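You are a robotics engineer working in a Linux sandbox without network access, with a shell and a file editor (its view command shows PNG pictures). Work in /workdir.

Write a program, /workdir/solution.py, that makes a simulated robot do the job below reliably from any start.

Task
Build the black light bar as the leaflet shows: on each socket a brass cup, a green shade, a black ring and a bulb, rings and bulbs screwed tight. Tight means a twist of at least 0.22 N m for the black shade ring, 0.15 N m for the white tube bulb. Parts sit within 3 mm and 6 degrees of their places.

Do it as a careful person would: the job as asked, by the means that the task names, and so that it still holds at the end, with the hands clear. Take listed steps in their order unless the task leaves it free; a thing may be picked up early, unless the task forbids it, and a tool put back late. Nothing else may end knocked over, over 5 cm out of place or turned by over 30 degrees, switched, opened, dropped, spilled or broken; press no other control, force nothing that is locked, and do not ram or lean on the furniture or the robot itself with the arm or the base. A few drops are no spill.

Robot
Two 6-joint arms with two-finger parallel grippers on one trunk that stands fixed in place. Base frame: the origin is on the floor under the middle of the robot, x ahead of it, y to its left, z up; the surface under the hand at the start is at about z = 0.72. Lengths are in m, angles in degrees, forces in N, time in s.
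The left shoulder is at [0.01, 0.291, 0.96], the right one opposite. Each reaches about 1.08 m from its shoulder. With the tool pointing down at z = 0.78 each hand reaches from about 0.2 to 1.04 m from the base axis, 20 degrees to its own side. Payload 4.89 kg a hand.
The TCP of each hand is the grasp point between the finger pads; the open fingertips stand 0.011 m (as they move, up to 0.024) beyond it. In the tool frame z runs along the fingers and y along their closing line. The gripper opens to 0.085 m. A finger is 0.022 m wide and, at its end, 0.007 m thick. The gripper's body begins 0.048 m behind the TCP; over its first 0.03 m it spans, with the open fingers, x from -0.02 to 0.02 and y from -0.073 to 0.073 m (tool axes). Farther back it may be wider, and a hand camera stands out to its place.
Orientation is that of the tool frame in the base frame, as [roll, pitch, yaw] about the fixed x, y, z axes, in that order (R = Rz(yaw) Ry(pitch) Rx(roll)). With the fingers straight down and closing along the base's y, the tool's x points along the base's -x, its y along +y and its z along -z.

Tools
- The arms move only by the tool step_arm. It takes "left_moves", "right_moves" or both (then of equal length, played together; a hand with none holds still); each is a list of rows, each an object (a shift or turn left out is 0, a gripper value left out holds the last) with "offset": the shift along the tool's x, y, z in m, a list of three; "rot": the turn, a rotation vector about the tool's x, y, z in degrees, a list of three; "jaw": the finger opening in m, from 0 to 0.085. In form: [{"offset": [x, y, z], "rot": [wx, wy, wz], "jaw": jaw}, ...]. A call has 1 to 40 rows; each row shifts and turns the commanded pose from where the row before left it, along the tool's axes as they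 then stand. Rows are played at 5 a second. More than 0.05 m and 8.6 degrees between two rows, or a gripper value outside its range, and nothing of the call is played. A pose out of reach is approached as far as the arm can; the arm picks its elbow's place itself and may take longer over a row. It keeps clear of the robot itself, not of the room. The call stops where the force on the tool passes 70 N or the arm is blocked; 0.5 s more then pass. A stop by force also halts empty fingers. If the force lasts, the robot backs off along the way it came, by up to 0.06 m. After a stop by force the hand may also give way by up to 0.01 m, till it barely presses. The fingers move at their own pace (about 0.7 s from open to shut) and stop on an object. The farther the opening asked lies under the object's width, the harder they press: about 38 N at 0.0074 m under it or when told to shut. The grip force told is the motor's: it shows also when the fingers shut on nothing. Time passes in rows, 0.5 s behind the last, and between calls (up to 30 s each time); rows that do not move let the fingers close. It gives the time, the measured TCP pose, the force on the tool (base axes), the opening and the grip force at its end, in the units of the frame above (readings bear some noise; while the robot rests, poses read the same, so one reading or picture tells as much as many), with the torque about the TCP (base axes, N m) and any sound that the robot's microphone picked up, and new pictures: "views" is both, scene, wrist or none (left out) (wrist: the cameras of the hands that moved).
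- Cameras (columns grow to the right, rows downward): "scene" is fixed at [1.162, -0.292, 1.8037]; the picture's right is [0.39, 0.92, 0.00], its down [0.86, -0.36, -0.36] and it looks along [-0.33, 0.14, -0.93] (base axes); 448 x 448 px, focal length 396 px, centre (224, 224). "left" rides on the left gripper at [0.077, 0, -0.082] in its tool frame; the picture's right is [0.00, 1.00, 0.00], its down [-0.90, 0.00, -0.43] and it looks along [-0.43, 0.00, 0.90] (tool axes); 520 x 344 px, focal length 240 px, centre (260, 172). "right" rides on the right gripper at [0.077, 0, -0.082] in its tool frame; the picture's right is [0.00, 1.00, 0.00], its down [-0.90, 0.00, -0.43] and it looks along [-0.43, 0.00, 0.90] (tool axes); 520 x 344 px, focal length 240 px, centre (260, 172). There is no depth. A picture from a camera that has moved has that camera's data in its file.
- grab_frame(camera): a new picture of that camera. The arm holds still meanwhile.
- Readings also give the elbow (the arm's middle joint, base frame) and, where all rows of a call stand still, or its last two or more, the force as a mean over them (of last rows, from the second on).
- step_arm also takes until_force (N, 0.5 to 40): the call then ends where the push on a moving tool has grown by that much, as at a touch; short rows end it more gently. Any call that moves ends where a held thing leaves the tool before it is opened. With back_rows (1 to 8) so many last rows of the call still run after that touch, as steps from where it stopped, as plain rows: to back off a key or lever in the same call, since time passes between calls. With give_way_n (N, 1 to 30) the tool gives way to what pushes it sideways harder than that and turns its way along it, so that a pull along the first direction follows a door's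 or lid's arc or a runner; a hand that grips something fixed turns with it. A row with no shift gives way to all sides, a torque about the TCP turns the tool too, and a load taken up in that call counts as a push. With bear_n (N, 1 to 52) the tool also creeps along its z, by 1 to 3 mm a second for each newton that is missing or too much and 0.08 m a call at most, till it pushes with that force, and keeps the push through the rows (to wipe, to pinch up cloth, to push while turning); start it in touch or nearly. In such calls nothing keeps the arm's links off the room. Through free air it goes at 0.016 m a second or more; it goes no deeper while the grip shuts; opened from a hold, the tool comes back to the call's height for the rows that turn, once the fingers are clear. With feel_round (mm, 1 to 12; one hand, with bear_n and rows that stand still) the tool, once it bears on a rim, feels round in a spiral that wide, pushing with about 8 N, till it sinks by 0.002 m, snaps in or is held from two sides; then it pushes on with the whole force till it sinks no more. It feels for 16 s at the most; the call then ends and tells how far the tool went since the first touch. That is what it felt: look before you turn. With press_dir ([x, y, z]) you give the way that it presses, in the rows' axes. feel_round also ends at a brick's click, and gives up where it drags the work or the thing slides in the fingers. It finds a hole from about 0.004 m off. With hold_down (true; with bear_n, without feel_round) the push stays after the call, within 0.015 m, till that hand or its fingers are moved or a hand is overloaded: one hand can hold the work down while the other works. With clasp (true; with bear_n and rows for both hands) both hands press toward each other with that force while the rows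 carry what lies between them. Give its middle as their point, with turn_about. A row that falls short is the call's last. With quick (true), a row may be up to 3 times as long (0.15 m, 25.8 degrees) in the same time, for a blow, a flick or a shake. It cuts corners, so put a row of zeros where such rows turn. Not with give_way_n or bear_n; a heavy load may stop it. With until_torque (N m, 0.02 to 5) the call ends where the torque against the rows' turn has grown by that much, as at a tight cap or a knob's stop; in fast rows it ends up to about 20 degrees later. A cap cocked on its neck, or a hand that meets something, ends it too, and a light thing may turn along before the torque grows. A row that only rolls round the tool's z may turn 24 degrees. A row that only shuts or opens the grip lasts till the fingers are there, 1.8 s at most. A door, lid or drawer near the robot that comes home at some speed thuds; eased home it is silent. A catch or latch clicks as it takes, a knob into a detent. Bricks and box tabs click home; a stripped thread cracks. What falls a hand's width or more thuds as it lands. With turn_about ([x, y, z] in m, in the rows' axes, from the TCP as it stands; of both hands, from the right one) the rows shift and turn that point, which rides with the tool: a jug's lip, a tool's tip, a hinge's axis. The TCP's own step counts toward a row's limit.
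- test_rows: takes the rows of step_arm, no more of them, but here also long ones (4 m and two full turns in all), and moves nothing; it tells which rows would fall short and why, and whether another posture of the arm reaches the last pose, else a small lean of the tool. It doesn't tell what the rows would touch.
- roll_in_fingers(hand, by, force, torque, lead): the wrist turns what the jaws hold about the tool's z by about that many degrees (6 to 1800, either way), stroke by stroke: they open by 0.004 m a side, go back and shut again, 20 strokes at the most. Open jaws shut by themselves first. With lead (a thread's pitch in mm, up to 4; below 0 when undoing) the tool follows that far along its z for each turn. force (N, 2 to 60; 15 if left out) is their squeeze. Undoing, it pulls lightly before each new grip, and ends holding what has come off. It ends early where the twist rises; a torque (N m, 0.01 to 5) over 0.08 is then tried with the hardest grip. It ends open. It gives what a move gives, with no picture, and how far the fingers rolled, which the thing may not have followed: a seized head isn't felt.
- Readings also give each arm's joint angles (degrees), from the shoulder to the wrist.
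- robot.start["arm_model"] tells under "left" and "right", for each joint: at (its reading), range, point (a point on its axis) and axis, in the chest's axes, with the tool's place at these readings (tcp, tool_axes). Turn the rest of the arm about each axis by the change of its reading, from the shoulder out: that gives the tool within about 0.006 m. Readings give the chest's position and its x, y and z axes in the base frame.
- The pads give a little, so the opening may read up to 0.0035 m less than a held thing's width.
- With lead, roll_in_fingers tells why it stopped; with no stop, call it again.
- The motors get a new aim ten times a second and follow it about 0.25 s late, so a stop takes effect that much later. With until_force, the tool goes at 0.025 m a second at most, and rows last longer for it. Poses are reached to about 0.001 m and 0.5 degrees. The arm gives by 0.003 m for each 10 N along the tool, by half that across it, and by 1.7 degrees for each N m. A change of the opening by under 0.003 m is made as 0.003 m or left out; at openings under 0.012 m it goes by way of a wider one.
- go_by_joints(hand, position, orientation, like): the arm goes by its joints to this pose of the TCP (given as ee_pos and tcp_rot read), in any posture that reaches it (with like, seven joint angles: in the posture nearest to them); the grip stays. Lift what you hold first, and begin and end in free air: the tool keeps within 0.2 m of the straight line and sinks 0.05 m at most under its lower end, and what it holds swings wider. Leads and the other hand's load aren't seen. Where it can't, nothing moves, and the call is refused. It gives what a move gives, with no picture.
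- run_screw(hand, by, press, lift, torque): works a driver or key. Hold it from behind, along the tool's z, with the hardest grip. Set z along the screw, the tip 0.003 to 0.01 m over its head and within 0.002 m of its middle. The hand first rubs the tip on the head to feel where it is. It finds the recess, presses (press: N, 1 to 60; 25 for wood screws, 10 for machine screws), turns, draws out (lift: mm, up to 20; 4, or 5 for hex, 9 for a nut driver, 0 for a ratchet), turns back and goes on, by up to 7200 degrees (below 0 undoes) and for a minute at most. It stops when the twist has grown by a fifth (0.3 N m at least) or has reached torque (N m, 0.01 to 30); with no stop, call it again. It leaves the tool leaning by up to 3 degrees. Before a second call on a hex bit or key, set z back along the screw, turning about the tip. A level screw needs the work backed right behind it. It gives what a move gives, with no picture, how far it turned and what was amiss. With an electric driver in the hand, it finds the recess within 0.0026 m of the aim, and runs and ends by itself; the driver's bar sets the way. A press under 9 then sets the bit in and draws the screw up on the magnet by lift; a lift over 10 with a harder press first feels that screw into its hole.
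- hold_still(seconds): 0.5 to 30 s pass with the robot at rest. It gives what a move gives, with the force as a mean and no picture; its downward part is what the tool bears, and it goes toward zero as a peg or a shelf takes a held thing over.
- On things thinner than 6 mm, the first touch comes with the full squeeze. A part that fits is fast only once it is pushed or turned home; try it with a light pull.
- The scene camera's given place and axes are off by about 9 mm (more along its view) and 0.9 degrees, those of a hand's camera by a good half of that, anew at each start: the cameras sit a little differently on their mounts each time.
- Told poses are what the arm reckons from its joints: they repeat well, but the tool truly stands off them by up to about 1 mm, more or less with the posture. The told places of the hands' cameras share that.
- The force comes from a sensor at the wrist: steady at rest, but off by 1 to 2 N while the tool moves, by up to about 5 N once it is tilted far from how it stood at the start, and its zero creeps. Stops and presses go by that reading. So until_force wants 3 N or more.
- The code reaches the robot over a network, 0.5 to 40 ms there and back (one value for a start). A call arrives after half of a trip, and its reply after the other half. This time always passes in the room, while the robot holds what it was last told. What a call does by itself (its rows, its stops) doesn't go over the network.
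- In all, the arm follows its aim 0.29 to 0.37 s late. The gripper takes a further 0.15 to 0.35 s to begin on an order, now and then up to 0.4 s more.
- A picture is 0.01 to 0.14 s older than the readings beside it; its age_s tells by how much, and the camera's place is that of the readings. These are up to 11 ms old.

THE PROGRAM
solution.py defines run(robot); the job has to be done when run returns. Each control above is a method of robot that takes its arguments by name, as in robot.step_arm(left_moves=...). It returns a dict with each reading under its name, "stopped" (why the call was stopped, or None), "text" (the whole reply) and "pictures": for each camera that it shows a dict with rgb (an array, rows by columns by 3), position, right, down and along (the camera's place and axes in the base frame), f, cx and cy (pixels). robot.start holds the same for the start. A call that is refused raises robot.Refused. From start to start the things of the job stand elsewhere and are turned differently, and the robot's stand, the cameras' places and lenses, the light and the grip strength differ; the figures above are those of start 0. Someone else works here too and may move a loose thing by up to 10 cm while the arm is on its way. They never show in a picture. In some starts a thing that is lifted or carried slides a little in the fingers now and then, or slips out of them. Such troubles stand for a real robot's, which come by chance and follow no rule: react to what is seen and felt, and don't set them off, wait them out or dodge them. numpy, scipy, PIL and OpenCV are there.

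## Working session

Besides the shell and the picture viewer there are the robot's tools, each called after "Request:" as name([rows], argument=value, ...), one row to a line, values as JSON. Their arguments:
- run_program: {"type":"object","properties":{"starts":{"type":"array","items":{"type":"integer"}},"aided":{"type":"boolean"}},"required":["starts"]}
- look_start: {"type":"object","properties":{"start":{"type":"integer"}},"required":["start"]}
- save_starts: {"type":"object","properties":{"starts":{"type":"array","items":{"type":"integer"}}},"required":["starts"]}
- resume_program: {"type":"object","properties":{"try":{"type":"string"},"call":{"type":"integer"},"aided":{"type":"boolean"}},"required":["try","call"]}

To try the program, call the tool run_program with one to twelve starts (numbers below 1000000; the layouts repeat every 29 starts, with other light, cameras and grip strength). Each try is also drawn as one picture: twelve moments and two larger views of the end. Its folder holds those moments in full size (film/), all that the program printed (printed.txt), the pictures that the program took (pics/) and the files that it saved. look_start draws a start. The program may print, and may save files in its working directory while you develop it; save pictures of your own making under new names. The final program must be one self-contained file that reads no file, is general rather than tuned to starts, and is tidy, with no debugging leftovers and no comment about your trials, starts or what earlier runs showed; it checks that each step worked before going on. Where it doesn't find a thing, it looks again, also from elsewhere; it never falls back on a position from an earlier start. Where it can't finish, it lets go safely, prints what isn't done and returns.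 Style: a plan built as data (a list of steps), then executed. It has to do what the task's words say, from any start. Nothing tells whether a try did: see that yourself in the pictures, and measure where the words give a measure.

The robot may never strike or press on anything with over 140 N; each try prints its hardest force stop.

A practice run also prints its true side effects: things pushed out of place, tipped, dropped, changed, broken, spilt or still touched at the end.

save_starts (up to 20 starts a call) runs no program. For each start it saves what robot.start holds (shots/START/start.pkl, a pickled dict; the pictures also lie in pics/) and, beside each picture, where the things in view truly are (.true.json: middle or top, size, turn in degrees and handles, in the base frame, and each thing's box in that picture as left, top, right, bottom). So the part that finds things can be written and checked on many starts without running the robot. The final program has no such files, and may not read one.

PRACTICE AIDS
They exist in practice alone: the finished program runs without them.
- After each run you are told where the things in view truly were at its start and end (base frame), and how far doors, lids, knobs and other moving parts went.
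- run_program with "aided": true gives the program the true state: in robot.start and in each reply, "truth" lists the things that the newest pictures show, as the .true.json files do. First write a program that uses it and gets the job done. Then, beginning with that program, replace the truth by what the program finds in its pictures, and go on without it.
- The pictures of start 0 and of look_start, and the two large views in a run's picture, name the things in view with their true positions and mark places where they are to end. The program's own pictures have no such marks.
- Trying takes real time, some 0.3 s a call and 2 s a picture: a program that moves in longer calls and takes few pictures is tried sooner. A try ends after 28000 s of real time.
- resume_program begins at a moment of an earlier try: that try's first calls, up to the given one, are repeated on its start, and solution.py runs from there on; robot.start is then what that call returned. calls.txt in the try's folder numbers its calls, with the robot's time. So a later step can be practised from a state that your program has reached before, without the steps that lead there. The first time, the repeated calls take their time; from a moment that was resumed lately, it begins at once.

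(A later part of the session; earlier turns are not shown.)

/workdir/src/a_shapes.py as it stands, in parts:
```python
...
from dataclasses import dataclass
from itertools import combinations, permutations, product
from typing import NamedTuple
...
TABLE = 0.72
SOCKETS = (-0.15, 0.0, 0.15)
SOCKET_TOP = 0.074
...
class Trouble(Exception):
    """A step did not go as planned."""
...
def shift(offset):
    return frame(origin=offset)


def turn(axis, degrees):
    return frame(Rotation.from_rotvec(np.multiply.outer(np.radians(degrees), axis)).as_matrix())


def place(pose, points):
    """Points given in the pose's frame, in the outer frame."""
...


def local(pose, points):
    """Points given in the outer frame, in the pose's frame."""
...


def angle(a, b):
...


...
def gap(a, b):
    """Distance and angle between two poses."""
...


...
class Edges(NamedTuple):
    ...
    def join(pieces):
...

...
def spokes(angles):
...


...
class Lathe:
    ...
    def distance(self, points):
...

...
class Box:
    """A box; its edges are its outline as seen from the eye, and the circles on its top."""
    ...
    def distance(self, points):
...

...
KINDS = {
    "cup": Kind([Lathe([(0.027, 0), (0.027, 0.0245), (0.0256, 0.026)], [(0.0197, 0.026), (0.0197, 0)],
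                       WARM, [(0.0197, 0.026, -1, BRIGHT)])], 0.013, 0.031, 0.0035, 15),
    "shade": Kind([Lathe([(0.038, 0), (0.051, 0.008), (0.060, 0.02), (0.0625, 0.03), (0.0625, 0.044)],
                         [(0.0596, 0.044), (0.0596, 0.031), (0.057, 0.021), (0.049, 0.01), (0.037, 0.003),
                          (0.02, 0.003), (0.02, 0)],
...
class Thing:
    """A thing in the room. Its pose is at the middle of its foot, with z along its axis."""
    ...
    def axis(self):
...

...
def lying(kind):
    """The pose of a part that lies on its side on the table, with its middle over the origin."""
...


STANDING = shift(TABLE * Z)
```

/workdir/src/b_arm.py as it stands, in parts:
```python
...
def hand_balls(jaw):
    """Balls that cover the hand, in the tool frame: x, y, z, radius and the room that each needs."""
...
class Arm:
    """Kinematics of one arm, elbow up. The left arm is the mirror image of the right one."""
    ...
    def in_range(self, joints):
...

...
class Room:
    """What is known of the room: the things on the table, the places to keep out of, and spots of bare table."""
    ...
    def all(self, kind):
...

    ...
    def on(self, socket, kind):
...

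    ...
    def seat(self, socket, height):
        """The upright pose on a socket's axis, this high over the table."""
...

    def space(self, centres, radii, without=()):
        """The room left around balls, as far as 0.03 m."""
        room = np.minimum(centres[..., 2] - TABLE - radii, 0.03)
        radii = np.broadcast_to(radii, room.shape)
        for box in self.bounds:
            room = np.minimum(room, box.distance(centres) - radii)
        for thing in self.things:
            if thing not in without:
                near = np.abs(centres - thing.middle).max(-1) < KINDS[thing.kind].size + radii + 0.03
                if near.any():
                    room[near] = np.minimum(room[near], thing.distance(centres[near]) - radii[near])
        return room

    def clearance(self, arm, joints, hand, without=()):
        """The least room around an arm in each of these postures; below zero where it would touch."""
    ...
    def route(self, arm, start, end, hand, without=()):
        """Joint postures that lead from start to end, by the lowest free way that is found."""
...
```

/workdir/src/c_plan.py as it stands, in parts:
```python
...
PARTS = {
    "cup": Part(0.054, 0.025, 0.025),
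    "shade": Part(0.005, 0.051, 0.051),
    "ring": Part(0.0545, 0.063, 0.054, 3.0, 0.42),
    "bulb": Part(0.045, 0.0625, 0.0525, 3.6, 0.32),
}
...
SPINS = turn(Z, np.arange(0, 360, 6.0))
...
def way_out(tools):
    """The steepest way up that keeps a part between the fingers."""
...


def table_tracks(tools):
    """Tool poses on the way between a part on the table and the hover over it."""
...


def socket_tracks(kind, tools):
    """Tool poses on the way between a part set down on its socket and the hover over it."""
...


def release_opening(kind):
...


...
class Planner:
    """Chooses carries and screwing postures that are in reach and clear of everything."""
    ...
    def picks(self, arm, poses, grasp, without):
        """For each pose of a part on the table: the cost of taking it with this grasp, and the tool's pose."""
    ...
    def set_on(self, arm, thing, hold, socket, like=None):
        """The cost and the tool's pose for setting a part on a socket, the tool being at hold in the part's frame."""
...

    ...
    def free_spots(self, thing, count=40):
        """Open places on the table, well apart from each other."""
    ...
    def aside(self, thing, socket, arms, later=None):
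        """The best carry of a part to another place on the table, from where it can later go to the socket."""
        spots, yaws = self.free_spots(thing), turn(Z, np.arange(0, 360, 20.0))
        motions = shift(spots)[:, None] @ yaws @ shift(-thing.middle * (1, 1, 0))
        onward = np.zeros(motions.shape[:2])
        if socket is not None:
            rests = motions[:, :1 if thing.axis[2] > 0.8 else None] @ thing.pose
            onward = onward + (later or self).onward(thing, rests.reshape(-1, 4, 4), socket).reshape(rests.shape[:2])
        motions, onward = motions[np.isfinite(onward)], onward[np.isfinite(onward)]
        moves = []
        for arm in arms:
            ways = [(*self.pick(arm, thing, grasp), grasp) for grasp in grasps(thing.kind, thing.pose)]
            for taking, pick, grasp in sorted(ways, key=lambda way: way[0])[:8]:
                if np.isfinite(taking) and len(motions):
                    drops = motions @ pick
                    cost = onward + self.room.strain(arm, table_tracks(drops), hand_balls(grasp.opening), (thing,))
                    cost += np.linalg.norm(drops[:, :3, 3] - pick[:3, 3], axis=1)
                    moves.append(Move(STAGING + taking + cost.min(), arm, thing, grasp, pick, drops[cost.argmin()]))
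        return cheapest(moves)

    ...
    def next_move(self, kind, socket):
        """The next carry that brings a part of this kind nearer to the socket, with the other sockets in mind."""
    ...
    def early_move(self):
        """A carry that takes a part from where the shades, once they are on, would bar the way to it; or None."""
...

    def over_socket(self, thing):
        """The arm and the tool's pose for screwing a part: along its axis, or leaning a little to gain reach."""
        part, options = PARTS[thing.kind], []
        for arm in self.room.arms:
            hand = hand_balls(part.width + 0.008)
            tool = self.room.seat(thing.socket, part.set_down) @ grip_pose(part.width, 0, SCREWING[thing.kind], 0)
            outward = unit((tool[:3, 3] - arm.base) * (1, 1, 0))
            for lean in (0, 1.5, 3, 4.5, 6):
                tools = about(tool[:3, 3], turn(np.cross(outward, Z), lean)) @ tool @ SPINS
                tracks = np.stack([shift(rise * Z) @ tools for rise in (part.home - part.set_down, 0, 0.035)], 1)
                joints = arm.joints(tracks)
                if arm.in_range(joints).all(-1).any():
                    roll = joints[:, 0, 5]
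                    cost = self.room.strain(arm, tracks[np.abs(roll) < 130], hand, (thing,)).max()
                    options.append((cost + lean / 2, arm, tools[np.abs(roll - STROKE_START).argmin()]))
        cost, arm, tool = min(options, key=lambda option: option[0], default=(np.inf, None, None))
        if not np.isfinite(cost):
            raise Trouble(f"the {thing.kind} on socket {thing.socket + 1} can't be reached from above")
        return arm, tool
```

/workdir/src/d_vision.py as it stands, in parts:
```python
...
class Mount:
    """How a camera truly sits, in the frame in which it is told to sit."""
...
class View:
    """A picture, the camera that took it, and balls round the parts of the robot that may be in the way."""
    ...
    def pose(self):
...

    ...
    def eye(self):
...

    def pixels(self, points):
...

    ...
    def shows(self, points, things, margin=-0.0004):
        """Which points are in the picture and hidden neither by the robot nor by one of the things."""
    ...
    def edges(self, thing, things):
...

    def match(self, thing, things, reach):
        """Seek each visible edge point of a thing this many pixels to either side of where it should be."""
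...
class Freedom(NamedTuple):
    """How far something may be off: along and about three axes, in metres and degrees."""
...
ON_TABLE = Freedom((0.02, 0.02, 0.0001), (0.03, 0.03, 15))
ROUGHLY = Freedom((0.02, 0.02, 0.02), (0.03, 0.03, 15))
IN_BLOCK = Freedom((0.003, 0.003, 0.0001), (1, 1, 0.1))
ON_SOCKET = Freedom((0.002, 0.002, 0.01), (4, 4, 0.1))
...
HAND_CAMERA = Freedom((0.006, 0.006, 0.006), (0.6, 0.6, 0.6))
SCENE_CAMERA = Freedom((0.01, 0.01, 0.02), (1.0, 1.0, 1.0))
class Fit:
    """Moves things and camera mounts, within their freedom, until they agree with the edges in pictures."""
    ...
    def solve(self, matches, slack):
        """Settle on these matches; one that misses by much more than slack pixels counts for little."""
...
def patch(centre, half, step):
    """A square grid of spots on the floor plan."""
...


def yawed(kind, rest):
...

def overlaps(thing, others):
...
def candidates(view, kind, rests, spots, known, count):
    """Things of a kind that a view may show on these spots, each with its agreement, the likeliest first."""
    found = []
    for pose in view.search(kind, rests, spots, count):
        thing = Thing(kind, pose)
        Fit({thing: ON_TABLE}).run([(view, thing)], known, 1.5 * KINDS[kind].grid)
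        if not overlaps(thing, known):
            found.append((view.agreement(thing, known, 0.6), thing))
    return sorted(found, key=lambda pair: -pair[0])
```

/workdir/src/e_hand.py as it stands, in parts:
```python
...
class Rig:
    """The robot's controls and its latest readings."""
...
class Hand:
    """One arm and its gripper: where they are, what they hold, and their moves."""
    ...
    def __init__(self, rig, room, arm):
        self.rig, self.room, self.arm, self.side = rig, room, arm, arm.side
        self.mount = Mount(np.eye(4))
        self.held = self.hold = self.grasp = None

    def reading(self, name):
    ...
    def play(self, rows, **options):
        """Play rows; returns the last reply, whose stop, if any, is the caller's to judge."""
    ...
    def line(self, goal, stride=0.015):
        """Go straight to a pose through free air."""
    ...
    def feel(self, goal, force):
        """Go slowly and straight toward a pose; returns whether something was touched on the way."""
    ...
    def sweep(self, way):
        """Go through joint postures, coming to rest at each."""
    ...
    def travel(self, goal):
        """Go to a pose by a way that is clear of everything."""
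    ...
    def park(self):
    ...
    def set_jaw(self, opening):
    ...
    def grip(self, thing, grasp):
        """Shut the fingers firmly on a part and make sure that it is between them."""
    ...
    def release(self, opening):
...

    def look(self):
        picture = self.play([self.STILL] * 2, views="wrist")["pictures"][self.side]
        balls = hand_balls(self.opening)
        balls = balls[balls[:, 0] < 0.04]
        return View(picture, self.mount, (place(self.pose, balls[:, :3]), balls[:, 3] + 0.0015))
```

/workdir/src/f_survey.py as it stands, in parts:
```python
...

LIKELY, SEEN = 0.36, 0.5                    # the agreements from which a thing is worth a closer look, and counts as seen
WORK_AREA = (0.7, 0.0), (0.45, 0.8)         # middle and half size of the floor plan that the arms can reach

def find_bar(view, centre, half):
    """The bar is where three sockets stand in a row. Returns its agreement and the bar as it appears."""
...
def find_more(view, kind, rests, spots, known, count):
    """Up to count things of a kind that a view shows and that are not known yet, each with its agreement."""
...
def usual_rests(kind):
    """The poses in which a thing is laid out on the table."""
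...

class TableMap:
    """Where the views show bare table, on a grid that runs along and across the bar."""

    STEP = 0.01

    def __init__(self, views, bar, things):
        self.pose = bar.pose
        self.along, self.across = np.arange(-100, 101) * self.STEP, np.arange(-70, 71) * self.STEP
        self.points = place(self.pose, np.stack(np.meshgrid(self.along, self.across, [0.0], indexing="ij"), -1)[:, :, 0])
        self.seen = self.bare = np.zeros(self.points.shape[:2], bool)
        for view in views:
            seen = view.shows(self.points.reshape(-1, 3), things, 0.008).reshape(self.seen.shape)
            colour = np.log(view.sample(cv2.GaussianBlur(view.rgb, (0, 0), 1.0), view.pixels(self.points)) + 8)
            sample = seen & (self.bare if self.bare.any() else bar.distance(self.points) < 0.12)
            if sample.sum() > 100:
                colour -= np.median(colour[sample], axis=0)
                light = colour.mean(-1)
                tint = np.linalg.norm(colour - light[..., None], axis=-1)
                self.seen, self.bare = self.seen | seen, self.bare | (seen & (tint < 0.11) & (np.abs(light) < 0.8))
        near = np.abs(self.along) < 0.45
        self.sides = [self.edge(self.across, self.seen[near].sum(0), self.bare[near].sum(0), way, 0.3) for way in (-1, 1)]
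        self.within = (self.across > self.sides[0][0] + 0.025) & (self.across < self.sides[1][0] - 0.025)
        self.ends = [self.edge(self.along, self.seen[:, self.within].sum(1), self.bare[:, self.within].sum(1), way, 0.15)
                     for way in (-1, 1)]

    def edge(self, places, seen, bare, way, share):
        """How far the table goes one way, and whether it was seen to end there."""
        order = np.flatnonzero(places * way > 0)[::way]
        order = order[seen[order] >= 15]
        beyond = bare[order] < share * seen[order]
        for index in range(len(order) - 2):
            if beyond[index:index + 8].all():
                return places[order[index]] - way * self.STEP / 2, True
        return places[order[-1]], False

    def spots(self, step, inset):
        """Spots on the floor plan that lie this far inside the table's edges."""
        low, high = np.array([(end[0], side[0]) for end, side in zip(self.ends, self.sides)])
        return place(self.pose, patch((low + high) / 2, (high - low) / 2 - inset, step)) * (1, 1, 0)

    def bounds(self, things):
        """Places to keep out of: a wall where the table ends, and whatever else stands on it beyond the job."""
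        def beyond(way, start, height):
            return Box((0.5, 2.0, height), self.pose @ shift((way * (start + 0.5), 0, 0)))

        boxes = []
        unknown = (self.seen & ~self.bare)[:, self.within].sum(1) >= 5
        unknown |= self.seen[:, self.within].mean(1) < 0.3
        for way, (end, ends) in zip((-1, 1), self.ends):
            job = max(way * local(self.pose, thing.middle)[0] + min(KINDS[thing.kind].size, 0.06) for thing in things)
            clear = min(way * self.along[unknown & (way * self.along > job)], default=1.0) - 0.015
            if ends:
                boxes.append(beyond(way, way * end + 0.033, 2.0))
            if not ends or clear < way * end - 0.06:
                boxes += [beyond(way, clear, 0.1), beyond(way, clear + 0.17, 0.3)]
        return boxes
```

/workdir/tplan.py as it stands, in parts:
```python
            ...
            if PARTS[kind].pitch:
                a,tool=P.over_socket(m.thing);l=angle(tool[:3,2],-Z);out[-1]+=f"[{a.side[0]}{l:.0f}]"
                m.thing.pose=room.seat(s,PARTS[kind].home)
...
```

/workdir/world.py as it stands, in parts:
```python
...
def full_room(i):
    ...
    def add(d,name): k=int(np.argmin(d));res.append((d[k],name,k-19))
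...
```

```bash
cd /workdir && python3 - <<'EOF'
s=open('src/f_survey.py').read()
i=s.index('class TableMap:')
s=s[:i]+'''class TableMap:
    """Where the views show bare table, on a grid that runs along and across the bar. The scene view comes first."""

    STEP = 0.01

    def __init__(self, views, bar, things):
        self.pose = bar.pose
        self.along, self.across = np.arange(-80, 81) * self.STEP, np.arange(-70, 71) * self.STEP
        self.points = place(self.pose, np.stack(np.meshgrid(self.along, self.across, [0.0], indexing="ij"), -1)[:, :, 0])
        maps, sample = [], bar.distance(self.points) < 0.12
        for view in views:
            seen = view.shows(self.points.reshape(-1, 3), things, 0.008).reshape(sample.shape)
            colour = np.log(view.sample(cv2.GaussianBlur(view.rgb, (0, 0), 1.0), view.pixels(self.points)) + 8)
            if (seen & sample).sum() > 100:
                colour -= np.median(colour[seen & sample], axis=0)
                light = colour.mean(-1)
                tint = np.linalg.norm(colour - light[..., None], axis=-1)
                maps.append((seen, seen & (tint < 0.11) & (np.abs(light) < 0.8)))
                sample = maps[0][1]
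        self.seen, self.bare = np.any(maps, axis=0)
        near = np.abs(self.along) < 0.45
        self.sides = [self.edge(self.across, [(s[near].T, b[near].T) for s, b in maps], way, 0.25) for way in (-1, 1)]
        self.within = (self.across > self.sides[0][0] + 0.025) & (self.across < self.sides[1][0] - 0.025)
        self.ends = [self.edge(self.along, [(s[:, self.within], b[:, self.within]) for s, b in maps], way, 0.12)
                     for way in (-1, 1)]

    def edge(self, places, maps, way, share):
        """How far the table goes one way, and whether it was seen to end there; the hand cameras are believed first."""
        farthest = 0.0
        for seen, bare in maps[::-1]:
            order = np.flatnonzero((places * way > 0) & (seen.sum(1) >= 18))[::way]
            beyond = bare[order].sum(1) < share * seen[order].sum(1)
            for index in range(3, len(order) - 2):
                if beyond[index:index + 8].all() and not beyond[index - 1] and abs(order[index] - order[index - 1]) == 1:
                    return places[order[index]] - way * self.STEP / 2, True
            farthest = max([farthest, *np.abs(places[order])])
        return way * farthest, False

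    def spots(self, step, inset):
        """Spots on the floor plan that lie this far inside the table's edges."""
        low, high = np.array([(end[0], side[0]) for end, side in zip(self.ends, self.sides)])
        return place(self.pose, patch((low + high) / 2, (high - low) / 2 - inset, step)) * (1, 1, 0)

    def open_spots(self, step):
        """Spots on the table where a part could be, which leaves out the middle of any clutter."""
        spots = self.spots(step, 0.012)
        clutter = cv2.blur((self.seen & ~self.bare).astype(np.float32), (13, 13))
        cells = np.rint((local(self.pose, spots)[:, :2] - (self.along[0], self.across[0])) / self.STEP).astype(int)
        return spots[clutter[tuple(np.clip(cells, 0, np.array(clutter.shape) - 1).T)] < 0.62]

    def bounds(self, things):
        """Places to keep out of: a wall where the table ends, and whatever else stands on it beyond the job."""
        def beyond(way, start, height):
            return Box((0.5, 2.0, height), self.pose @ shift((way * (start + 0.5), 0, 0)))

        boxes = []
        unknown = (self.seen & ~self.bare)[:, self.within].sum(1) >= 5
        unknown |= self.seen[:, self.within].mean(1) < 0.3
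        for way, (end, ends) in zip((-1, 1), self.ends):
            job = max(way * local(self.pose, thing.middle)[0] + min(KINDS[thing.kind].size, 0.06) for thing in things)
            clear = min(way * self.along[unknown & (way * self.along > job + 0.02)], default=0.8) - 0.015
            if ends:
                boxes.append(beyond(way, way * end + 0.033, 2.0))
            if not ends or clear < way * end - 0.06:
                boxes += [beyond(way, clear, 0.1), beyond(way, clear + 0.17, 0.3)]
        return boxes


class Eyes:
    """Finds the things and keeps the room's record of them true."""

    def __init__(self, rig, room, hands):
        self.rig, self.room, self.hands = rig, room, hands
        self.mount = Mount(np.eye(4))
        self.views, self.table, self.phantoms = [], None, []

    def overview(self):
        """The scene camera's view, with both arms parked."""
        for hand in self.hands:
            hand.park()
        picture = self.rig.call("grab_frame", camera="scene")["pictures"]["scene"]
        balls = [hand.arm.balls(hand.joints, hand.balls())[:2] for hand in self.hands]
        return View(picture, self.mount, [np.concatenate(column) for column in zip(*balls)])

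    def survey(self):
        """Find the bar, the furniture of the job and the parts, as exactly as uncalibrated cameras allow."""
        self.views = [self.overview()] + [hand.look() for hand in self.hands]
        things = self.room.things = []
        sightings = (find_bar(view, *WORK_AREA) for view in self.views)
        things += islice((bar for agreement, bar in sightings if agreement > SEEN), 1)
        if not things:
            raise Trouble("the bar is nowhere to be seen")
        self.find_furniture("leaflet", patch(*WORK_AREA, KINDS["leaflet"].grid))
        self.settle()
        self.table = TableMap(self.views, self.room.bar, things)
        self.find_furniture("block", self.table.spots(KINDS["block"].grid, 0.03))
        self.complete(self.views[0], LIKELY)
        self.settle()
        self.map_table()

    def find_furniture(self, kind, spots):
        things = self.room.things
        sightings = (pair for view in self.views for pair in find_more(view, kind, usual_rests(kind), spots, things, 1))
        things += list(islice((thing for agreement, thing in sightings if agreement > SEEN + 0.05), 1))
        if not self.room.all(kind):
            raise Trouble(f"the {kind} is nowhere to be seen")

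    def settle(self, bar=None):
        """Correct the scene camera so that all that it shows stands on the table, and the bar where it is known to be."""
        view, things = self.views[0], self.room.things
        matches = [view.match(thing, things, 2) for thing in things]
        for thing in things:
            if thing.kind not in PARTS:
                thing.pose = shift((TABLE - thing.pose[2, 3]) * Z) @ thing.pose
        freedoms = {self.mount: SCENE_CAMERA, **{thing: ON_TABLE._replace(shifts=(1, 1, 1e-4)) for thing in things}}
        if bar is not None:
            del freedoms[self.room.bar]
            self.room.bar.pose = bar
        fit = Fit(freedoms)
        for slack in (30, 5, 1):
            fit.solve(matches, slack)

    def map_table(self):
        self.table = TableMap(self.views, self.room.bar, self.room.things)
        self.room.bounds = self.table.bounds(self.room.things)
        self.room.spots = self.table.spots(0.02, 0.075)

    def calibrate(self, planner):
        """Learn how the hand cameras sit by looking at the sockets from several sides; then correct the scene camera."""
        bar = Thing("bar", self.room.bar.pose)
        matches = []
        for hand in self.hands:
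            seen = []
            for tool in planner.calibration_views(hand):
                hand.travel(tool)
                view = hand.look()
                agreement, apparent = find_bar(view, bar.middle, 0.23)
                if agreement > SEEN and np.linalg.norm((apparent.middle - bar.middle)[:2]) < 0.07:
                    apparent.pose = apparent.pose @ turn(Z, 180 * (apparent.pose[:3, 0] @ bar.pose[:3, 0] < 0))
                    seen.append(view.match(apparent, [], 2)._replace(thing=bar))
            hand.park()
            if len(seen) < 4:
                raise Trouble(f"the {hand.side} camera saw too little of the sockets")
            matches += seen
        fit = Fit({bar: ON_TABLE._replace(shifts=(1, 1, 1e-4)), **{hand.mount: HAND_CAMERA for hand in self.hands}})
        for slack in (30, 5, 1):
            fit.solve(matches, slack)
        fit.run([(match.view, bar) for match in matches], [], 0.003)
        if np.median([match.view.agreement(bar, []) for match in matches]) < SEEN:
            raise Trouble("the views of the sockets don't agree")
        self.settle(bar.pose)
        self.map_table()

    def missing(self):
        return [kind for kind in ("shade", "bulb", "cup", "ring") if len(self.room.all(kind)) < len(SOCKETS)]

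    def complete(self, view, least, fallen=False, near=None):
        """Add the missing parts that this view shows."""
        things = self.room.things
        for kind in self.missing():
            spots = self.table.open_spots(KINDS[kind].grid)
            if near is not None:
                spots = spots[np.linalg.norm(spots[:, :2] - near[:2], axis=1) < 0.2]
            count = len(SOCKETS) - len(self.room.all(kind))
            found = find_more(view, kind, usual_rests(kind), spots, things, count + len(self.phantoms))
            if fallen and kind in ("cup", "ring"):
                found += find_more(view, kind, yawed(kind, lying(kind))[:180 // KINDS[kind].turn_step], spots, things, count)
            for agreement, thing in sorted(found, key=lambda pair: -pair[0]):
                fooled = view.mount is self.mount and any(np.linalg.norm(thing.middle - p) < 0.02 for p in self.phantoms)
                if agreement > least and kind in self.missing() and not fooled and not overlaps(thing, things):
                    things.append(thing)

    def refit(self, view, thing, least):
        """Bring a thing on the table to where a view shows it, if that is near where it was."""
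        others, before = [other for other in self.room.things if other is not thing], thing.pose
        in_block = thing.kind == "bulb" and thing.axis[2] > 0.8
        Fit({thing: IN_BLOCK._replace(shifts=(0.01, 0.01, 1e-4)) if in_block else ON_TABLE}).run([(view, thing)], others, 0.006)
        best = view.agreement(thing, others), thing
        if best[0] < GOOD:
            rests = turn(Z, [0.0] if thing.axis[2] > 0.8 else [0.0, -12, 12]) @ shift(-thing.middle * (1, 1, 0)) @ thing.pose
            found = candidates(view, thing.kind, rests, patch(thing.middle, 0.02, 0.002), others, 2)
            best = max([best] + found, key=lambda pair: pair[0])
        thing.pose = best[1].pose if best[0] > least else before
        return best[0] > least

    def in_sight(self, view, thing):
        return len(view.edges(thing, self.room.things).points) > 0.5 * len(thing.edges(view.eye).points)

    def look_round(self, hand, target):
        """Take a close look at a part and its neighbours; those that have gone are sought near by."""
        view, things = hand.look(), self.room.things
        near = [thing for thing in things if thing.socket is None and thing.kind in (*PARTS, "block")
                and thing.distance(target.middle) < 0.1 and (thing is target or self.in_sight(view, thing))]
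        for thing in near:
            if not self.refit(view, thing, SEEN if thing is target else 0.2) and thing.kind in PARTS:
                things.remove(thing)
                self.phantoms.append(thing.middle)
        if any(thing not in things for thing in near):
            self.complete(view, GOOD, near=target.middle)
            if self.missing():
                raise Trouble(f"a {self.missing()[0]} is no longer where it was")

    def take_stock(self, planner):
        """Look the whole table over; parts that the scene camera doesn't show are sought with the hand cameras."""
        view = self.overview()
        self.refit_bar(view)
        for thing in [thing for thing in self.room.things if thing.socket is None and thing.kind in PARTS]:
            if self.in_sight(view, thing) and not self.refit(view, thing, LIKELY):
                self.room.things.remove(thing)
        self.complete(view, SEEN + 0.1, fallen=True)
        self.seek(planner)
        self.complete(view, LIKELY, fallen=True)
        if self.missing():
            raise Trouble(f"a {self.missing()[0]} is nowhere to be seen")

    def seek(self, planner):
        for spot in sorted(self.table.spots(0.2, 0.1), key=lambda spot: np.linalg.norm(spot - self.room.bar.middle)):
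            vantage = planner.vantage(self.hands, spot + TABLE * Z) if self.missing() else None
            if vantage:
                hand, tool = vantage
                make_way(self.hands, hand)
                hand.travel(tool)
                self.complete(hand.look(), SEEN + 0.1, fallen=True, near=spot)

    def refit_bar(self, view):
        """Bring the bar, with what is on it, to where a view shows it; returns the agreement."""
        bar, things = self.room.bar, self.room.things
        before = bar.pose
        Fit({bar: Freedom((0.005, 0.005, 1e-4), (0.03, 0.03, 0.5))}).run([(view, bar)], things, 0.004)
        agreement, after, bar.pose = view.agreement(bar, things, 0.05), bar.pose, before
        if agreement > LIKELY:
            self.room.move_bar(after)
        return agreement

    def refit_hold(self, view, hand):
        """See how the part sits in the fingers; returns the agreement."""
        thing, others = hand.held, [other for other in self.room.things if other is not hand.held]
        best = 0.0, thing.pose
        for slide, reach in ((0.002, 0.003), (0.008, 0.008), (0.015, 0.015)):
            if best[0] < GOOD:
                thing.pose = hand.pose @ np.linalg.inv(hand.hold)
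                tilt = 1000 * slide
                freedom = Freedom((slide, 0.0005, slide), (tilt if thing.kind == "shade" else 0.7, tilt, 0.7), hand.pose[:3, :3])
                Fit({thing: freedom}).run([(view, thing)], others, reach)
                best = max(best, (view.agreement(thing, others) - 5 * slide, thing.pose), key=lambda pair: pair[0])
        if best[0] > LIKELY:
            hand.hold = np.linalg.inv(best[1]) @ hand.pose
        thing.pose = hand.pose @ np.linalg.inv(hand.hold)
        return best[0]

    def seating(self, view, thing):
        """For a part on a socket: its agreement, the height of its foot over the table, and its tilt."""
        seen = Thing(thing.kind, thing.pose)
        others = [other for other in self.room.things if other is not thing]
        Fit({seen: ON_SOCKET}).run([(view, seen)], others, 0.005)
        return view.agreement(seen, others), seen.pose[2, 3] - TABLE, angle(seen.axis, Z)
'''
s=s.replace('''LIKELY, SEEN = 0.36, 0.5                    # the agreements from which a thing is worth a closer look, and counts as seen
''','''LIKELY, SEEN, GOOD = 0.36, 0.48, 0.62       # agreements: worth a closer look, there, and well fitted
''')
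open('src/f_survey.py','w').write(s)

s=open('src/d_vision.py').read()
s=s.replace("        Fit({thing: ON_TABLE}).run([(view, thing)], known, 1.5 * KINDS[kind].grid)","        Fit({thing: ROUGHLY if kind == \"leaflet\" else ON_TABLE}).run([(view, thing)], known, 1.5 * KINDS[kind].grid)")
open('src/d_vision.py','w').write(s)
s=open('src/a_shapes.py').read()
s=s.replace("import combinations, permutations","import combinations, islice, permutations")
open('src/a_shapes.py','w').write(s)

s=open('src/b_arm.py').read()
s=s.replace('''    def space(self''','''    def move_bar(self, pose):
        """Put the bar somewhere else, with all that is on it."""
        motion = pose @ np.linalg.inv(self.bar.pose)
        for thing in self.things:
            if thing.kind == "bar" or thing.socket is not None:
                thing.pose = motion @ thing.pose

    def space(self''')
open('src/b_arm.py','w').write(s)

s=open('src/e_hand.py').read()
i=s.index("    def look(self):")
s=s[:i]+'''    def shields(self, tool):
        balls = hand_balls(self.opening)
        balls = balls[balls[:, 0] < 0.04]
        return place(tool, balls[:, :3]), balls[:, 3] + 0.0015

    def look(self):
        picture = self.play([self.STILL] * 2, views="wrist")["pictures"][self.side]
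        self.view = View(picture, self.mount, self.shields(self.pose))
        self.camera = np.linalg.inv(self.pose) @ self.view.told
        return self.view

    def sight(self, tool):
        """The geometry of the view that the camera would have with the tool at this pose."""
        view = copy(self.view)
        view.told, view.shields = tool @ self.camera, self.shields(tool)
        return view

    def back_off(self):
        """Rise from wherever the fingers are to where they are over everything on the table."""
        poses = shift(np.arange(0.005, 0.17, 0.005)[:, None] * way_out(self.pose)) @ self.pose
        poses = poses[(poses[:, 2, 3] < TABLE + 0.2) & np.logical_and.accumulate(self.arm.in_range(self.arm.joints(poses)))]
        if len(poses):
            self.line(poses[-1], 0.008)


def make_way(hands, worker):
    """Only one arm is over the table at a time."""
    for hand in hands:
        if hand is not worker:
            hand.park()
'''
s=s.replace("        self.held = self.hold = self.grasp = None\n","        self.view = self.camera = None                  # the last view, and the camera's pose in the tool frame\n        self.held = self.hold = self.grasp = None       # a part, the tool's pose in its frame, and the grasp\n")
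open('src/e_hand.py','w').write(s)

s=open('src/c_plan.py').read()
s+='''
    def kept(self, move, before):
        """The same carry for a part that has turned out to be a little off its former pose, or None if it won't do."""
        thing, hand = move.thing, hand_balls(move.grasp.opening)
        pick = thing.pose @ np.linalg.inv(before) @ move.pick
        strain = self.room.strain(move.arm, table_tracks(pick[None]), hand, (thing,))[0]
        return move._replace(pick=pick) if strain < move.cost + 0.5 else None

    def set_down(self, arm, thing, grasp):
        """The tool's pose for laying a held part on the table, near to where it is now."""
        rests = yawed(thing.kind, lying(thing.kind))[::2] if thing.kind == "bulb" else STANDING[None]
        rests = (shift(self.free_spots(thing))[:, None] @ rests).reshape(-1, 4, 4)
        cost, tools = self.picks(arm, rests, grasp, (thing,))
        cost += 3 * np.linalg.norm(rests[:, :3, 3] - thing.middle, axis=1)
        if not np.isfinite(cost).any():
            raise Trouble(f"there is no place to put the {thing.kind} down")
        return tools[cost.argmin()]

    def viewpoints(self, hand, target, distance):
        """Tool poses, well clear of everything, from which a hand's camera looks at a point; and their costs."""
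        leans = np.array([turn(Y, 180 + pitch) @ turn(X, roll) for pitch in (-20, 0, 20, 40) for roll in (-20, 0, 20)])
        tools = (SPINS[::3, None] @ leans).reshape(-1, 4, 4)
        tools = shift(target - tools[:, :3, :3] @ place(hand.camera, distance * Z)) @ tools
        tools = tools[(tools @ hand.camera)[:, 2, 2] < -0.72]
        cost = self.room.strain(hand.arm, tools[:, None], hand.balls())
        tools, cost = tools[np.isfinite(cost)], cost[np.isfinite(cost)]
        roomy = self.room.clearance(hand.arm, hand.arm.joints(tools), hand.balls()) > 0.029
        return tools[roomy], cost[roomy]

    def vantage(self, hands, target):
        """The hand and the tool's pose that give the easiest view of a point from above, or None."""
        views = [(cost + (tool @ hand.camera)[2, 2], hand, tool)
                 for hand in hands for tool, cost in zip(*self.viewpoints(hand, target, 0.3))]
        return min(views, key=lambda view: view[0])[1:] if views else None

    def calibration_views(self, hand):
        """Tool poses that show the sockets from directions as different as may be."""
        tools, cost = self.viewpoints(hand, self.room.bar.middle + 0.02 * Z, 0.29)
        tops = np.array([self.room.seat(socket, SOCKET_TOP + 0.003)[:3, 3] for socket in range(len(SOCKETS))])
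        cost += [3 * (~hand.sight(tool).shows(tops, self.room.all("leaflet"))).sum() for tool in tools]
        chosen, novelty = [], np.full(len(tools), 90.0)
        while len(chosen) < min(6, len(tools)):
            chosen.append(tools[(np.sqrt(novelty) - cost).argmax()])
            novelty = np.minimum(novelty, [gap(chosen[-1], tool)[1] for tool in tools])
        return sorted(chosen, key=lambda tool: hand.arm.joints(tool)[5])

    def socket_view(self, hand, hover, socket):
        """A pose near the hover from which the camera sees the socket past the part in the hand."""
        rim = place(self.room.seat(socket, SOCKET_TOP), 0.019 * spokes(np.arange(12) * np.pi / 6))
        offsets = np.array([away * way + up * Z for away in (0.03, 0.06, 0.09) for up in (0.01, 0.04, 0.07)
                            for way in spokes(np.arange(8) * np.pi / 4)])
        tools = shift(offsets) @ hover
        joints = hand.arm.joints(tools)
        able = hand.arm.in_range(joints)
        able[able] = self.room.clearance(hand.arm, joints[able], hand.balls(), (hand.held,)) > 0.008
        others = [thing for thing in self.room.things if thing is not hand.held and thing.kind != "bar"]

        def merit(index):
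            held = Thing(hand.held.kind, tools[index] @ np.linalg.inv(hand.hold))
            return hand.sight(tools[index]).shows(rim, others + [held], 0.002).mean() - 2 * np.linalg.norm(offsets[index])

        return tools[max(np.flatnonzero(able), key=merit)] if able.any() else hover
'''
s=s.replace('''    def over_socket(self, thing):''','''    def over_socket(self, thing, arms):''').replace('''        for arm in self.room.arms:
            hand = hand_balls(part.width + 0.008)''','''        for arm in arms:
            hand = hand_balls(part.width + 0.008)''')
open('src/c_plan.py','w').write(s)
EOF
sed -i 's/P.over_socket(m.thing)/P.over_socket(m.thing,room.arms)/' tplan.py
cat > src/g_job.py <<'EOF'


# -------------------------------------------------------------------------- the job

class Job:
    """The steps of the job. Each checks its own result, raises Trouble if it isn't right, and may be tried again."""

    def __init__(self, robot):
        start = robot.start
        arms = [Arm(side, np.add(start["arm_model"][side]["point"][0], start["chest position"])) for side in ("left", "right")]
        self.rig, self.room = Rig(robot), Room(arms)
        self.hands = [Hand(self.rig, self.room, arm) for arm in arms]
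        self.eyes, self.planner = Eyes(self.rig, self.room, self.hands), Planner(self.room)
        self.calibrated = False

    def hand_of(self, arm):
        """The hand of an arm, the other arm having made way for it."""
        hand = self.hands[self.room.arms.index(arm)]
        make_way(self.hands, hand)
        return hand

    def clear_view(self):
        parked = Arm.PARKED
        for hand in self.hands:
            rise = hand.arm.tool(parked)[2, 3] - hand.pose[2, 3]
            hand.line(shift(max(rise, 0) * Z) @ hand.pose)
            hand.sweep([hand.joints, parked])

    def survey(self):
        self.eyes.survey()

    def calibrate(self):
        self.eyes.calibrate(self.planner)
        self.calibrated = True
        if self.eyes.missing():
            self.eyes.take_stock(self.planner)

    def make_room(self):
        """Move the parts that would be out of reach behind the shades."""
        for _ in range(2 * len(SOCKETS)):
            move = self.planner.early_move()
            if not move:
                return
            self.carry(move)

    def fit(self, kind, socket):
        for _ in range(8):
            if self.room.on(socket, kind):
                return
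            self.carry(self.planner.next_move(kind, socket))
        raise Trouble(f"no {kind} got to its socket")

    def carry(self, move):
        """Make one carry, unless a close look at the part shows that it has to be planned anew."""
        hand, before = self.hand_of(move.arm), move.thing.pose
        hand.set_jaw(move.grasp.opening)
        hand.travel(table_tracks(move.pick[None])[0, -1])
        self.eyes.look_round(hand, move.thing)
        move = move.thing in self.room.things and gap(before, move.thing.pose)[0] < 0.015 and self.planner.kept(move, before)
        if move:
            self.take(hand, move)
            if move.socket is None:
                self.put_down(hand, move.drop)
            else:
                self.put_on(hand, move.socket, move.drop)

    def take(self, hand, move):
        pick, _, near, hover = table_tracks(move.pick[None])[0]
        hand.line(near)
        if hand.feel(pick, 7):
            if gap(hand.pose, pick)[0] > 0.003:
                raise Trouble(f"the fingers met something on the way down to the {move.thing.kind}")
            hand.line(shift(0.001 * way_out(pick)) @ hand.pose)
        hand.grip(move.thing, move.grasp)
        hand.line(hover, 0.01)

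    def put_down(self, hand, drop):
        """Lay the held part on the table."""
        thing = hand.held
        drop, near, _, hover = table_tracks(drop[None])[0]
        hand.travel(hover)
        hand.line(near, 0.01)
        hand.feel(shift(-0.003 * Z) @ drop, 5)
        hand.release(hand.grasp.opening)
        thing.pose = resting(thing)
        hand.line(hover, 0.01)

    def put_on(self, hand, socket, drop):
        """Set the held part on a socket, let go, and see that it sits there."""
        thing, part = hand.held, PARTS[hand.held.kind]
        for _ in range(3):
            hand.travel(self.planner.socket_view(hand, socket_tracks(thing.kind, drop[None])[0, -1], socket))
            view = hand.look()
            self.eyes.refit_hold(view, hand)
            if self.eyes.refit_bar(view) < LIKELY:
                raise Trouble("the socket is not where it was")
            cost, drop = self.planner.set_on(hand.arm, thing, hand.hold, socket, like=drop)
            if not np.isfinite(cost):
                raise Trouble(f"the {thing.kind} has shifted too far in the fingers")
            hover = socket_tracks(thing.kind, drop[None])[0, -1]
            hand.travel(hover)
            if self.insert(hand, drop):
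                break
            hand.line(shift((hover[2, 3] - hand.pose[2, 3]) * Z) @ hand.pose, 0.008)
        else:
            raise Trouble(f"the {thing.kind} doesn't go onto its socket")
        hand.release(release_opening(thing.kind))
        thing.pose, thing.socket = self.room.seat(socket, part.set_down), socket
        hand.line(hover, 0.008)
        self.check_seat(hand, thing, part.set_down)

    def insert(self, hand, drop):
        """Lower the held part, feeling for the opening if it meets the rim; returns whether it went in."""
        depth = SOCKET_TOP - PARTS[hand.held.kind].set_down
        hand.line(shift((depth + 0.006) * Z) @ drop, 0.005)
        hand.feel(shift(-0.002 * Z) @ drop, 6)
        if hand.pose[2, 3] - drop[2, 3] > 0.003:
            hand.play([Hand.STILL] * 5, bear_n=8, feel_round=5, press_dir=(-hand.pose[2, :3]).tolist())
        return hand.pose[2, 3] - drop[2, 3] < depth - 0.006

    def check_seat(self, hand, thing, height):
        agreement, found, tilt = self.eyes.seating(hand.look(), thing)

    def tighten(self, kind, socket):
        """Screw a part down until the twist rises, and make sure that it went all the way."""
        thing, part = self.room.on(socket, kind), PARTS[kind]
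        arm, tool = self.planner.over_socket(thing, self.room.arms)
        hand = self.hand_of(arm)
        hand.set_jaw(part.width + 0.01)
        hand.travel(shift(0.035 * Z) @ tool)
        self.eyes.refit_bar(hand.look())
        _, tool = self.planner.over_socket(thing, [arm])
        hand.line(shift(0.025 * Z) @ tool, 0.008)
        if hand.feel(tool, 7):
            raise Trouble(f"the fingers met something on the way down to the {kind}")
        reply = self.rig.call("roll_in_fingers", hand=hand.side, by=1260, force=18, torque=part.twist, lead=part.pitch)
        thing.pose = self.room.seat(socket, part.home)
        hand.line(shift(0.044 * Z) @ hand.pose, 0.008)
        self.check_seat(hand, thing, part.home)

    def withdraw(self):
        for hand in self.hands:
            hand.park()

    def let_go(self):
        """After trouble: get the fingers clear, and lay down what they hold."""
        for hand in self.hands:
            if not hand.held:
                hand.set_jaw(min(hand.opening + 0.004, 0.085))
            hand.back_off()
            if hand.held:
                self.eyes.refit_hold(hand.look(), hand)
                self.put_down(hand, self.planner.set_down(hand.arm, hand.held, hand.grasp._replace(pose=hand.hold)))

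    def recover(self):
        self.let_go()
        if self.calibrated:
            self.eyes.take_stock(self.planner)


def resting(thing):
    """The pose in which a part that is let go just over the table comes to rest."""
    spot = shift(thing.middle * (1, 1, 0))
    if thing.axis[2] > 0.8:
        return spot @ STANDING
    return spot @ turn(Z, np.degrees(np.arctan2(thing.axis[1], thing.axis[0]))) @ lying(thing.kind)


class Step(NamedTuple):
    title: str
    action: object
    arguments: tuple = ()


def build_plan():
    """The leaflet's order: all cups, all shades, the rings, the bulbs."""
    plan = [Step("move the arms out of the view", Job.clear_view),
            Step("find the bar and the parts", Job.survey),
            Step("calibrate the cameras", Job.calibrate)]
    for kind, part in PARTS.items():
        if kind == "shade":
            plan.append(Step("move the parts that the shades would shut in", Job.make_room))
        for socket in range(len(SOCKETS)):
            plan.append(Step(f"put a {kind} on socket {socket + 1}", Job.fit, (kind, socket)))
            if part.pitch:
                plan.append(Step(f"screw the {kind} on socket {socket + 1} tight", Job.tighten, (kind, socket)))
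    return plan + [Step("move the hands clear", Job.withdraw)]


def attempt(job, step, tries=5):
    """Do a step, recovering from trouble between tries; returns whether it is done."""
    for number in range(tries):
        try:
            if number:
                job.recover()
            step.action(job, *step.arguments)
            return True
        except Trouble as trouble:
            print(f"Trouble with '{step.title}': {trouble}.")
    return False


def run(robot):
    job, plan = Job(robot), build_plan()
    for index, step in enumerate(plan):
        if not attempt(job, step):
            for action in (job.let_go, job.withdraw):
                try:
                    action()
                except Trouble as trouble:
                    print(f"While letting go: {trouble}.")
            print("Not done: " + "; ".join(left.title for left in plan[index:]) + ".")
            return
    print("The light bar is built.")
EOF
cat > hooks/dev.py <<'EOF'
# development hook: logs to log.txt, pickles views; never part of the final program
import pickle,time,functools,sys
np.set_printoptions(precision=4,suppress=True,linewidth=200)
_LOG=open('log.txt','w');_T0=time.time();_S={'truth':[],'n':0,'job':None,'pic':0}
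_NAMES={'brass socket cup':'cup','green enamel shade':'shade','black shade ring':'ring','white tube bulb':'bulb','bulb block':'block','leaflet':'leaflet','black light bar':'bar'}
def log(*a):
    j=_S['job'];print(f"[{_S['n']} {j.rig.readings.get('time_s',0):.0f}s/{time.time()-_T0:.0f}]",*a,file=_LOG,flush=True)
def terr(t):
    c=[x for x in _S['truth'] if _NAMES.get(x['name'])==t.kind]
    if not c: return '-'
    x=min(c,key=lambda x:np.linalg.norm(np.array(x['centre'])-t.middle))
    return f"{np.round((t.middle-x['centre'])*1000,1)} tilt {angle(t.axis,Z):.0f}/{x['tilt']}"
_call=Rig.call
def call(self,control,**kw):
    r=_call(self,control,**kw);_S['n']+=1
    if r.get('pictures'):
        _S['truth']=r.get('truth',[]);_S['lastpics']=r['pictures']
    if r['stopped'] or control=='roll_in_fingers' or 'sound' in str(r.keys()):
        s=kw.get('hand') or ('left' if 'left_moves' in kw else 'right')
        log('   ',control,{k:v for k,v in kw.items() if not k.endswith('moves') and k!='press_dir'},r['stopped'],r.get(s+'_ee_pos'),r.get(s+'_tcp_rot'),'F',r.get(s+'_wrist_force'),'jaw',r.get(s+'_opening'),{k:v for k,v in r.items() if not k.startswith(('left','right','chest','pictures','text','truth','time_s','stopped'))})
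    return r
Rig.call=call
_vinit=View.__init__
def vinit(self,picture,mount,shields):
    _vinit(self,picture,mount,shields);j=_S['job'];self.n=_S['n']
    pickle.dump(dict(picture=picture,mount=mount.pose,shields=shields,truth=_S['truth'],things=[(t.kind,t.pose,t.socket) for t in j.room.things],
        hands=[(h.side,h.pose,h.opening,h.held and j.room.things.index(h.held),h.hold) for h in j.hands]),open(f"view{_S['n']:04d}.pkl",'wb'))
View.__init__=vinit
_jinit=Job.__init__
def jinit(self,robot): _jinit(self,robot);_S['job']=self
Job.__init__=jinit
def wrap(cls,name,after):
    f=getattr(cls,name)
    @functools.wraps(f)
    def g(*a,**k):
        r=f(*a,**k);after(r,*a,**k);return r
    setattr(cls,name,g)
def _room(r,e,*a):
    for t in e.room.things: log('   ',t.kind,t.middle,f'{e.views[0].agreement(t,e.room.things):.2f}',terr0(t))
    log('   table',e.table.sides,e.table.ends,[(b.pose[1,3].round(3),b.half[2]) for b in e.room.bounds])
    for m in [e.mount]+[h.mount for h in e.hands]: log('   mount',m.pose[:3,3]*1000,Rotation.from_matrix(m.pose[:3,:3]).as_rotvec(degrees=True))
def terr0(t):
    k=_S['truth'];_S['truth']=_S.get('t0',[]);r=terr(t);_S['truth']=k;return r
wrap(Eyes,'overview',lambda r,e:_S.update(t0=_S['truth']))
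wrap(Eyes,'survey',_room);wrap(Eyes,'calibrate',_room)
wrap(Eyes,'refit',lambda r,e,v,t,l:log('    refit',t.kind,r,f'{v.agreement(t,e.room.things):.2f}',t.middle,terr(t)))
wrap(Eyes,'refit_bar',lambda r,e,v:log('    bar',f'{r:.2f}',e.room.bar.middle,f'{np.degrees(np.arctan2(*e.room.bar.pose[1::-1,0])):.2f}'))
def _hold(r,e,v,h):
    d=np.linalg.inv(h.hold)@h.grasp.pose;nom=Thing(h.held.kind,h.pose@np.linalg.inv(h.grasp.pose))
    log('    hold',h.held.kind,f'{r:.2f}','slide',(h.held.middle-nom.middle)@h.pose[:3,:3]*1000,f'{angle(h.held.axis,nom.axis):.1f}deg','err',terr(h.held))
wrap(Eyes,'refit_hold',_hold)
wrap(Eyes,'seating',lambda r,e,v,t:log('    seating',t.kind,np.round(r,4),terr(t)))
wrap(Planner,'next_move',lambda m,*a:log('  move',m.thing.kind,m.thing.middle,m.arm.side,f'cost {m.cost:.1f} pitch {angle(m.pick[:3,2],-Z):.0f} open {m.grasp.opening:.3f} socket',m.socket))
wrap(Planner,'early_move',lambda m,*a:m and log('  early',m.thing.kind,m.thing.middle,m.arm.side,f'cost {m.cost:.1f}',m.drop[:3,3]))
wrap(Hand,'grip',lambda r,h,t,g:log('    grip',h.opening))
wrap(Job,'insert',lambda r,j,h,d:log('    insert',r,(h.pose[:3,3]-d[:3,3])*1000,h.reading('wrist_force')))
_attempt=attempt
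def attempt(job,step,tries=5):
    log(step.title);return _attempt(job,step,tries)
_print=print
def print(*a,**k):
    if not k: log('!!!',*a)
    _print(*a,**k)
EOF
python3 build.py hooks/dev.py
cat > t2.py <<'EOF'
# offline survey on the parked pictures
from world import *
import sys,time
d=pickle.load(open('runs/015_start14/park.pkl','rb'));room=full_room(14);true=list(room.things)
class R:
    start=d['readings'];Refused=ValueError
    def grab_frame(s,camera): return {'pictures':d['pics'],'stopped':None}
    def step_arm(s,**k): return {'pictures':d['pics'],'stopped':None}
j=Job(R());t0=time.time();j.survey();print(time.time()-t0)
for t in j.room.things: print(t.kind,t.middle,min(np.linalg.norm(t.middle-o.middle) for o in true if o.kind==t.kind).round(4))
e=j.eyes;print(e.table.sides,e.table.ends,[(b.pose[1,3].round(3),b.half[2]) for b in e.room.bounds])
for h in j.hands:
    t0=time.time();V=j.planner.calibration_views(h);print(time.time()-t0)
    q=h.joints
    for v in V: print(v[:3,3],h.arm.joints(v).round(),len(j.room.route(h.arm,q,h.arm.joints(v),h.balls())));q=h.arm.joints(v)
EOF
OMP_NUM_THREADS=1 python3 t2.py
```

```text
11.680522918701172
bar [ 0.8111 -0.0987  0.757 ] 0.0158
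leaflet [ 0.4463 -0.0792  0.853 ] 0.0152
block [0.7413 0.2024 0.732 ] 0.0168
shade [ 0.6683 -0.1013  0.742 ] 0.017
shade [ 0.6456 -0.2591  0.742 ] 0.0173
shade [0.6599 0.0626 0.742 ] 0.0167
bulb [0.5642 0.2671 0.742 ] 0.0186
bulb [0.9037 0.2045 0.742 ] 0.0178
bulb [0.7179 0.345  0.742 ] 0.019
cup [ 0.8877 -0.3981  0.733 ] 0.0153
cup [ 0.6953 -0.4202  0.733 ] 0.0165
cup [ 0.8541 -0.5152  0.733 ] 0.0163
ring [ 0.7801 -0.4187  0.728 ] 0.0167
ring [ 0.9176 -0.1811  0.728 ] 0.0224
ring [ 0.5597 -0.5079  0.728 ] 0.0183
[(np.float64(-0.185), True), (np.float64(0.505), True)] [(np.float64(-0.505), True), (np.float64(0.8), False)] [(np.float64(-1.137), np.float64(2.0)), (np.float64(0.926), np.float64(0.1)), (np.float64(1.096), np.float64(0.3))]
0.0452120304107666
[ 0.7231 -0.1358  0.9383] [  40.   50.   67.  148.  123. -160.] 2
[ 0.8381 -0.0253  0.9474] [  17.   53.   45.  110.   74. -144.] 2
[ 0.7486 -0.0919  0.9537] [ 34.  49.  55. 119. 114. -81.] 2
[ 0.7329 -0.0958  0.9474] [ 34.  51.  48. 107. 109. -22.] 2
[ 0.7844 -0.0244  0.9471] [17. 52. 45. 96. 70. -1.] 2
[ 0.7557 -0.0673  0.9533] [ 21.  42.  71. 134.  72. 100.] 2
0.06296896934509277
[ 0.8586 -0.0986  0.9579] [  13.   58.   31.   88.   90. -167.] 2
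[ 0.7158 -0.1058  0.9379] [  21.   31.  103.  175.  109. -137.] 2
[ 0.7494 -0.0853  0.9531] [ 24.  38.  74. 124. 116. -73.] 2
[ 0.8333 -0.1737  0.9469] [  4.  59.  27.  71.  77. -51.] 2
[ 0.7635 -0.1608  0.9469] [  3.  35.  75. 111.  70.   4.] 2
[ 0.8109 -0.1159  0.9633] [  7.  43.  60. 105.  70.  97.] 2
```

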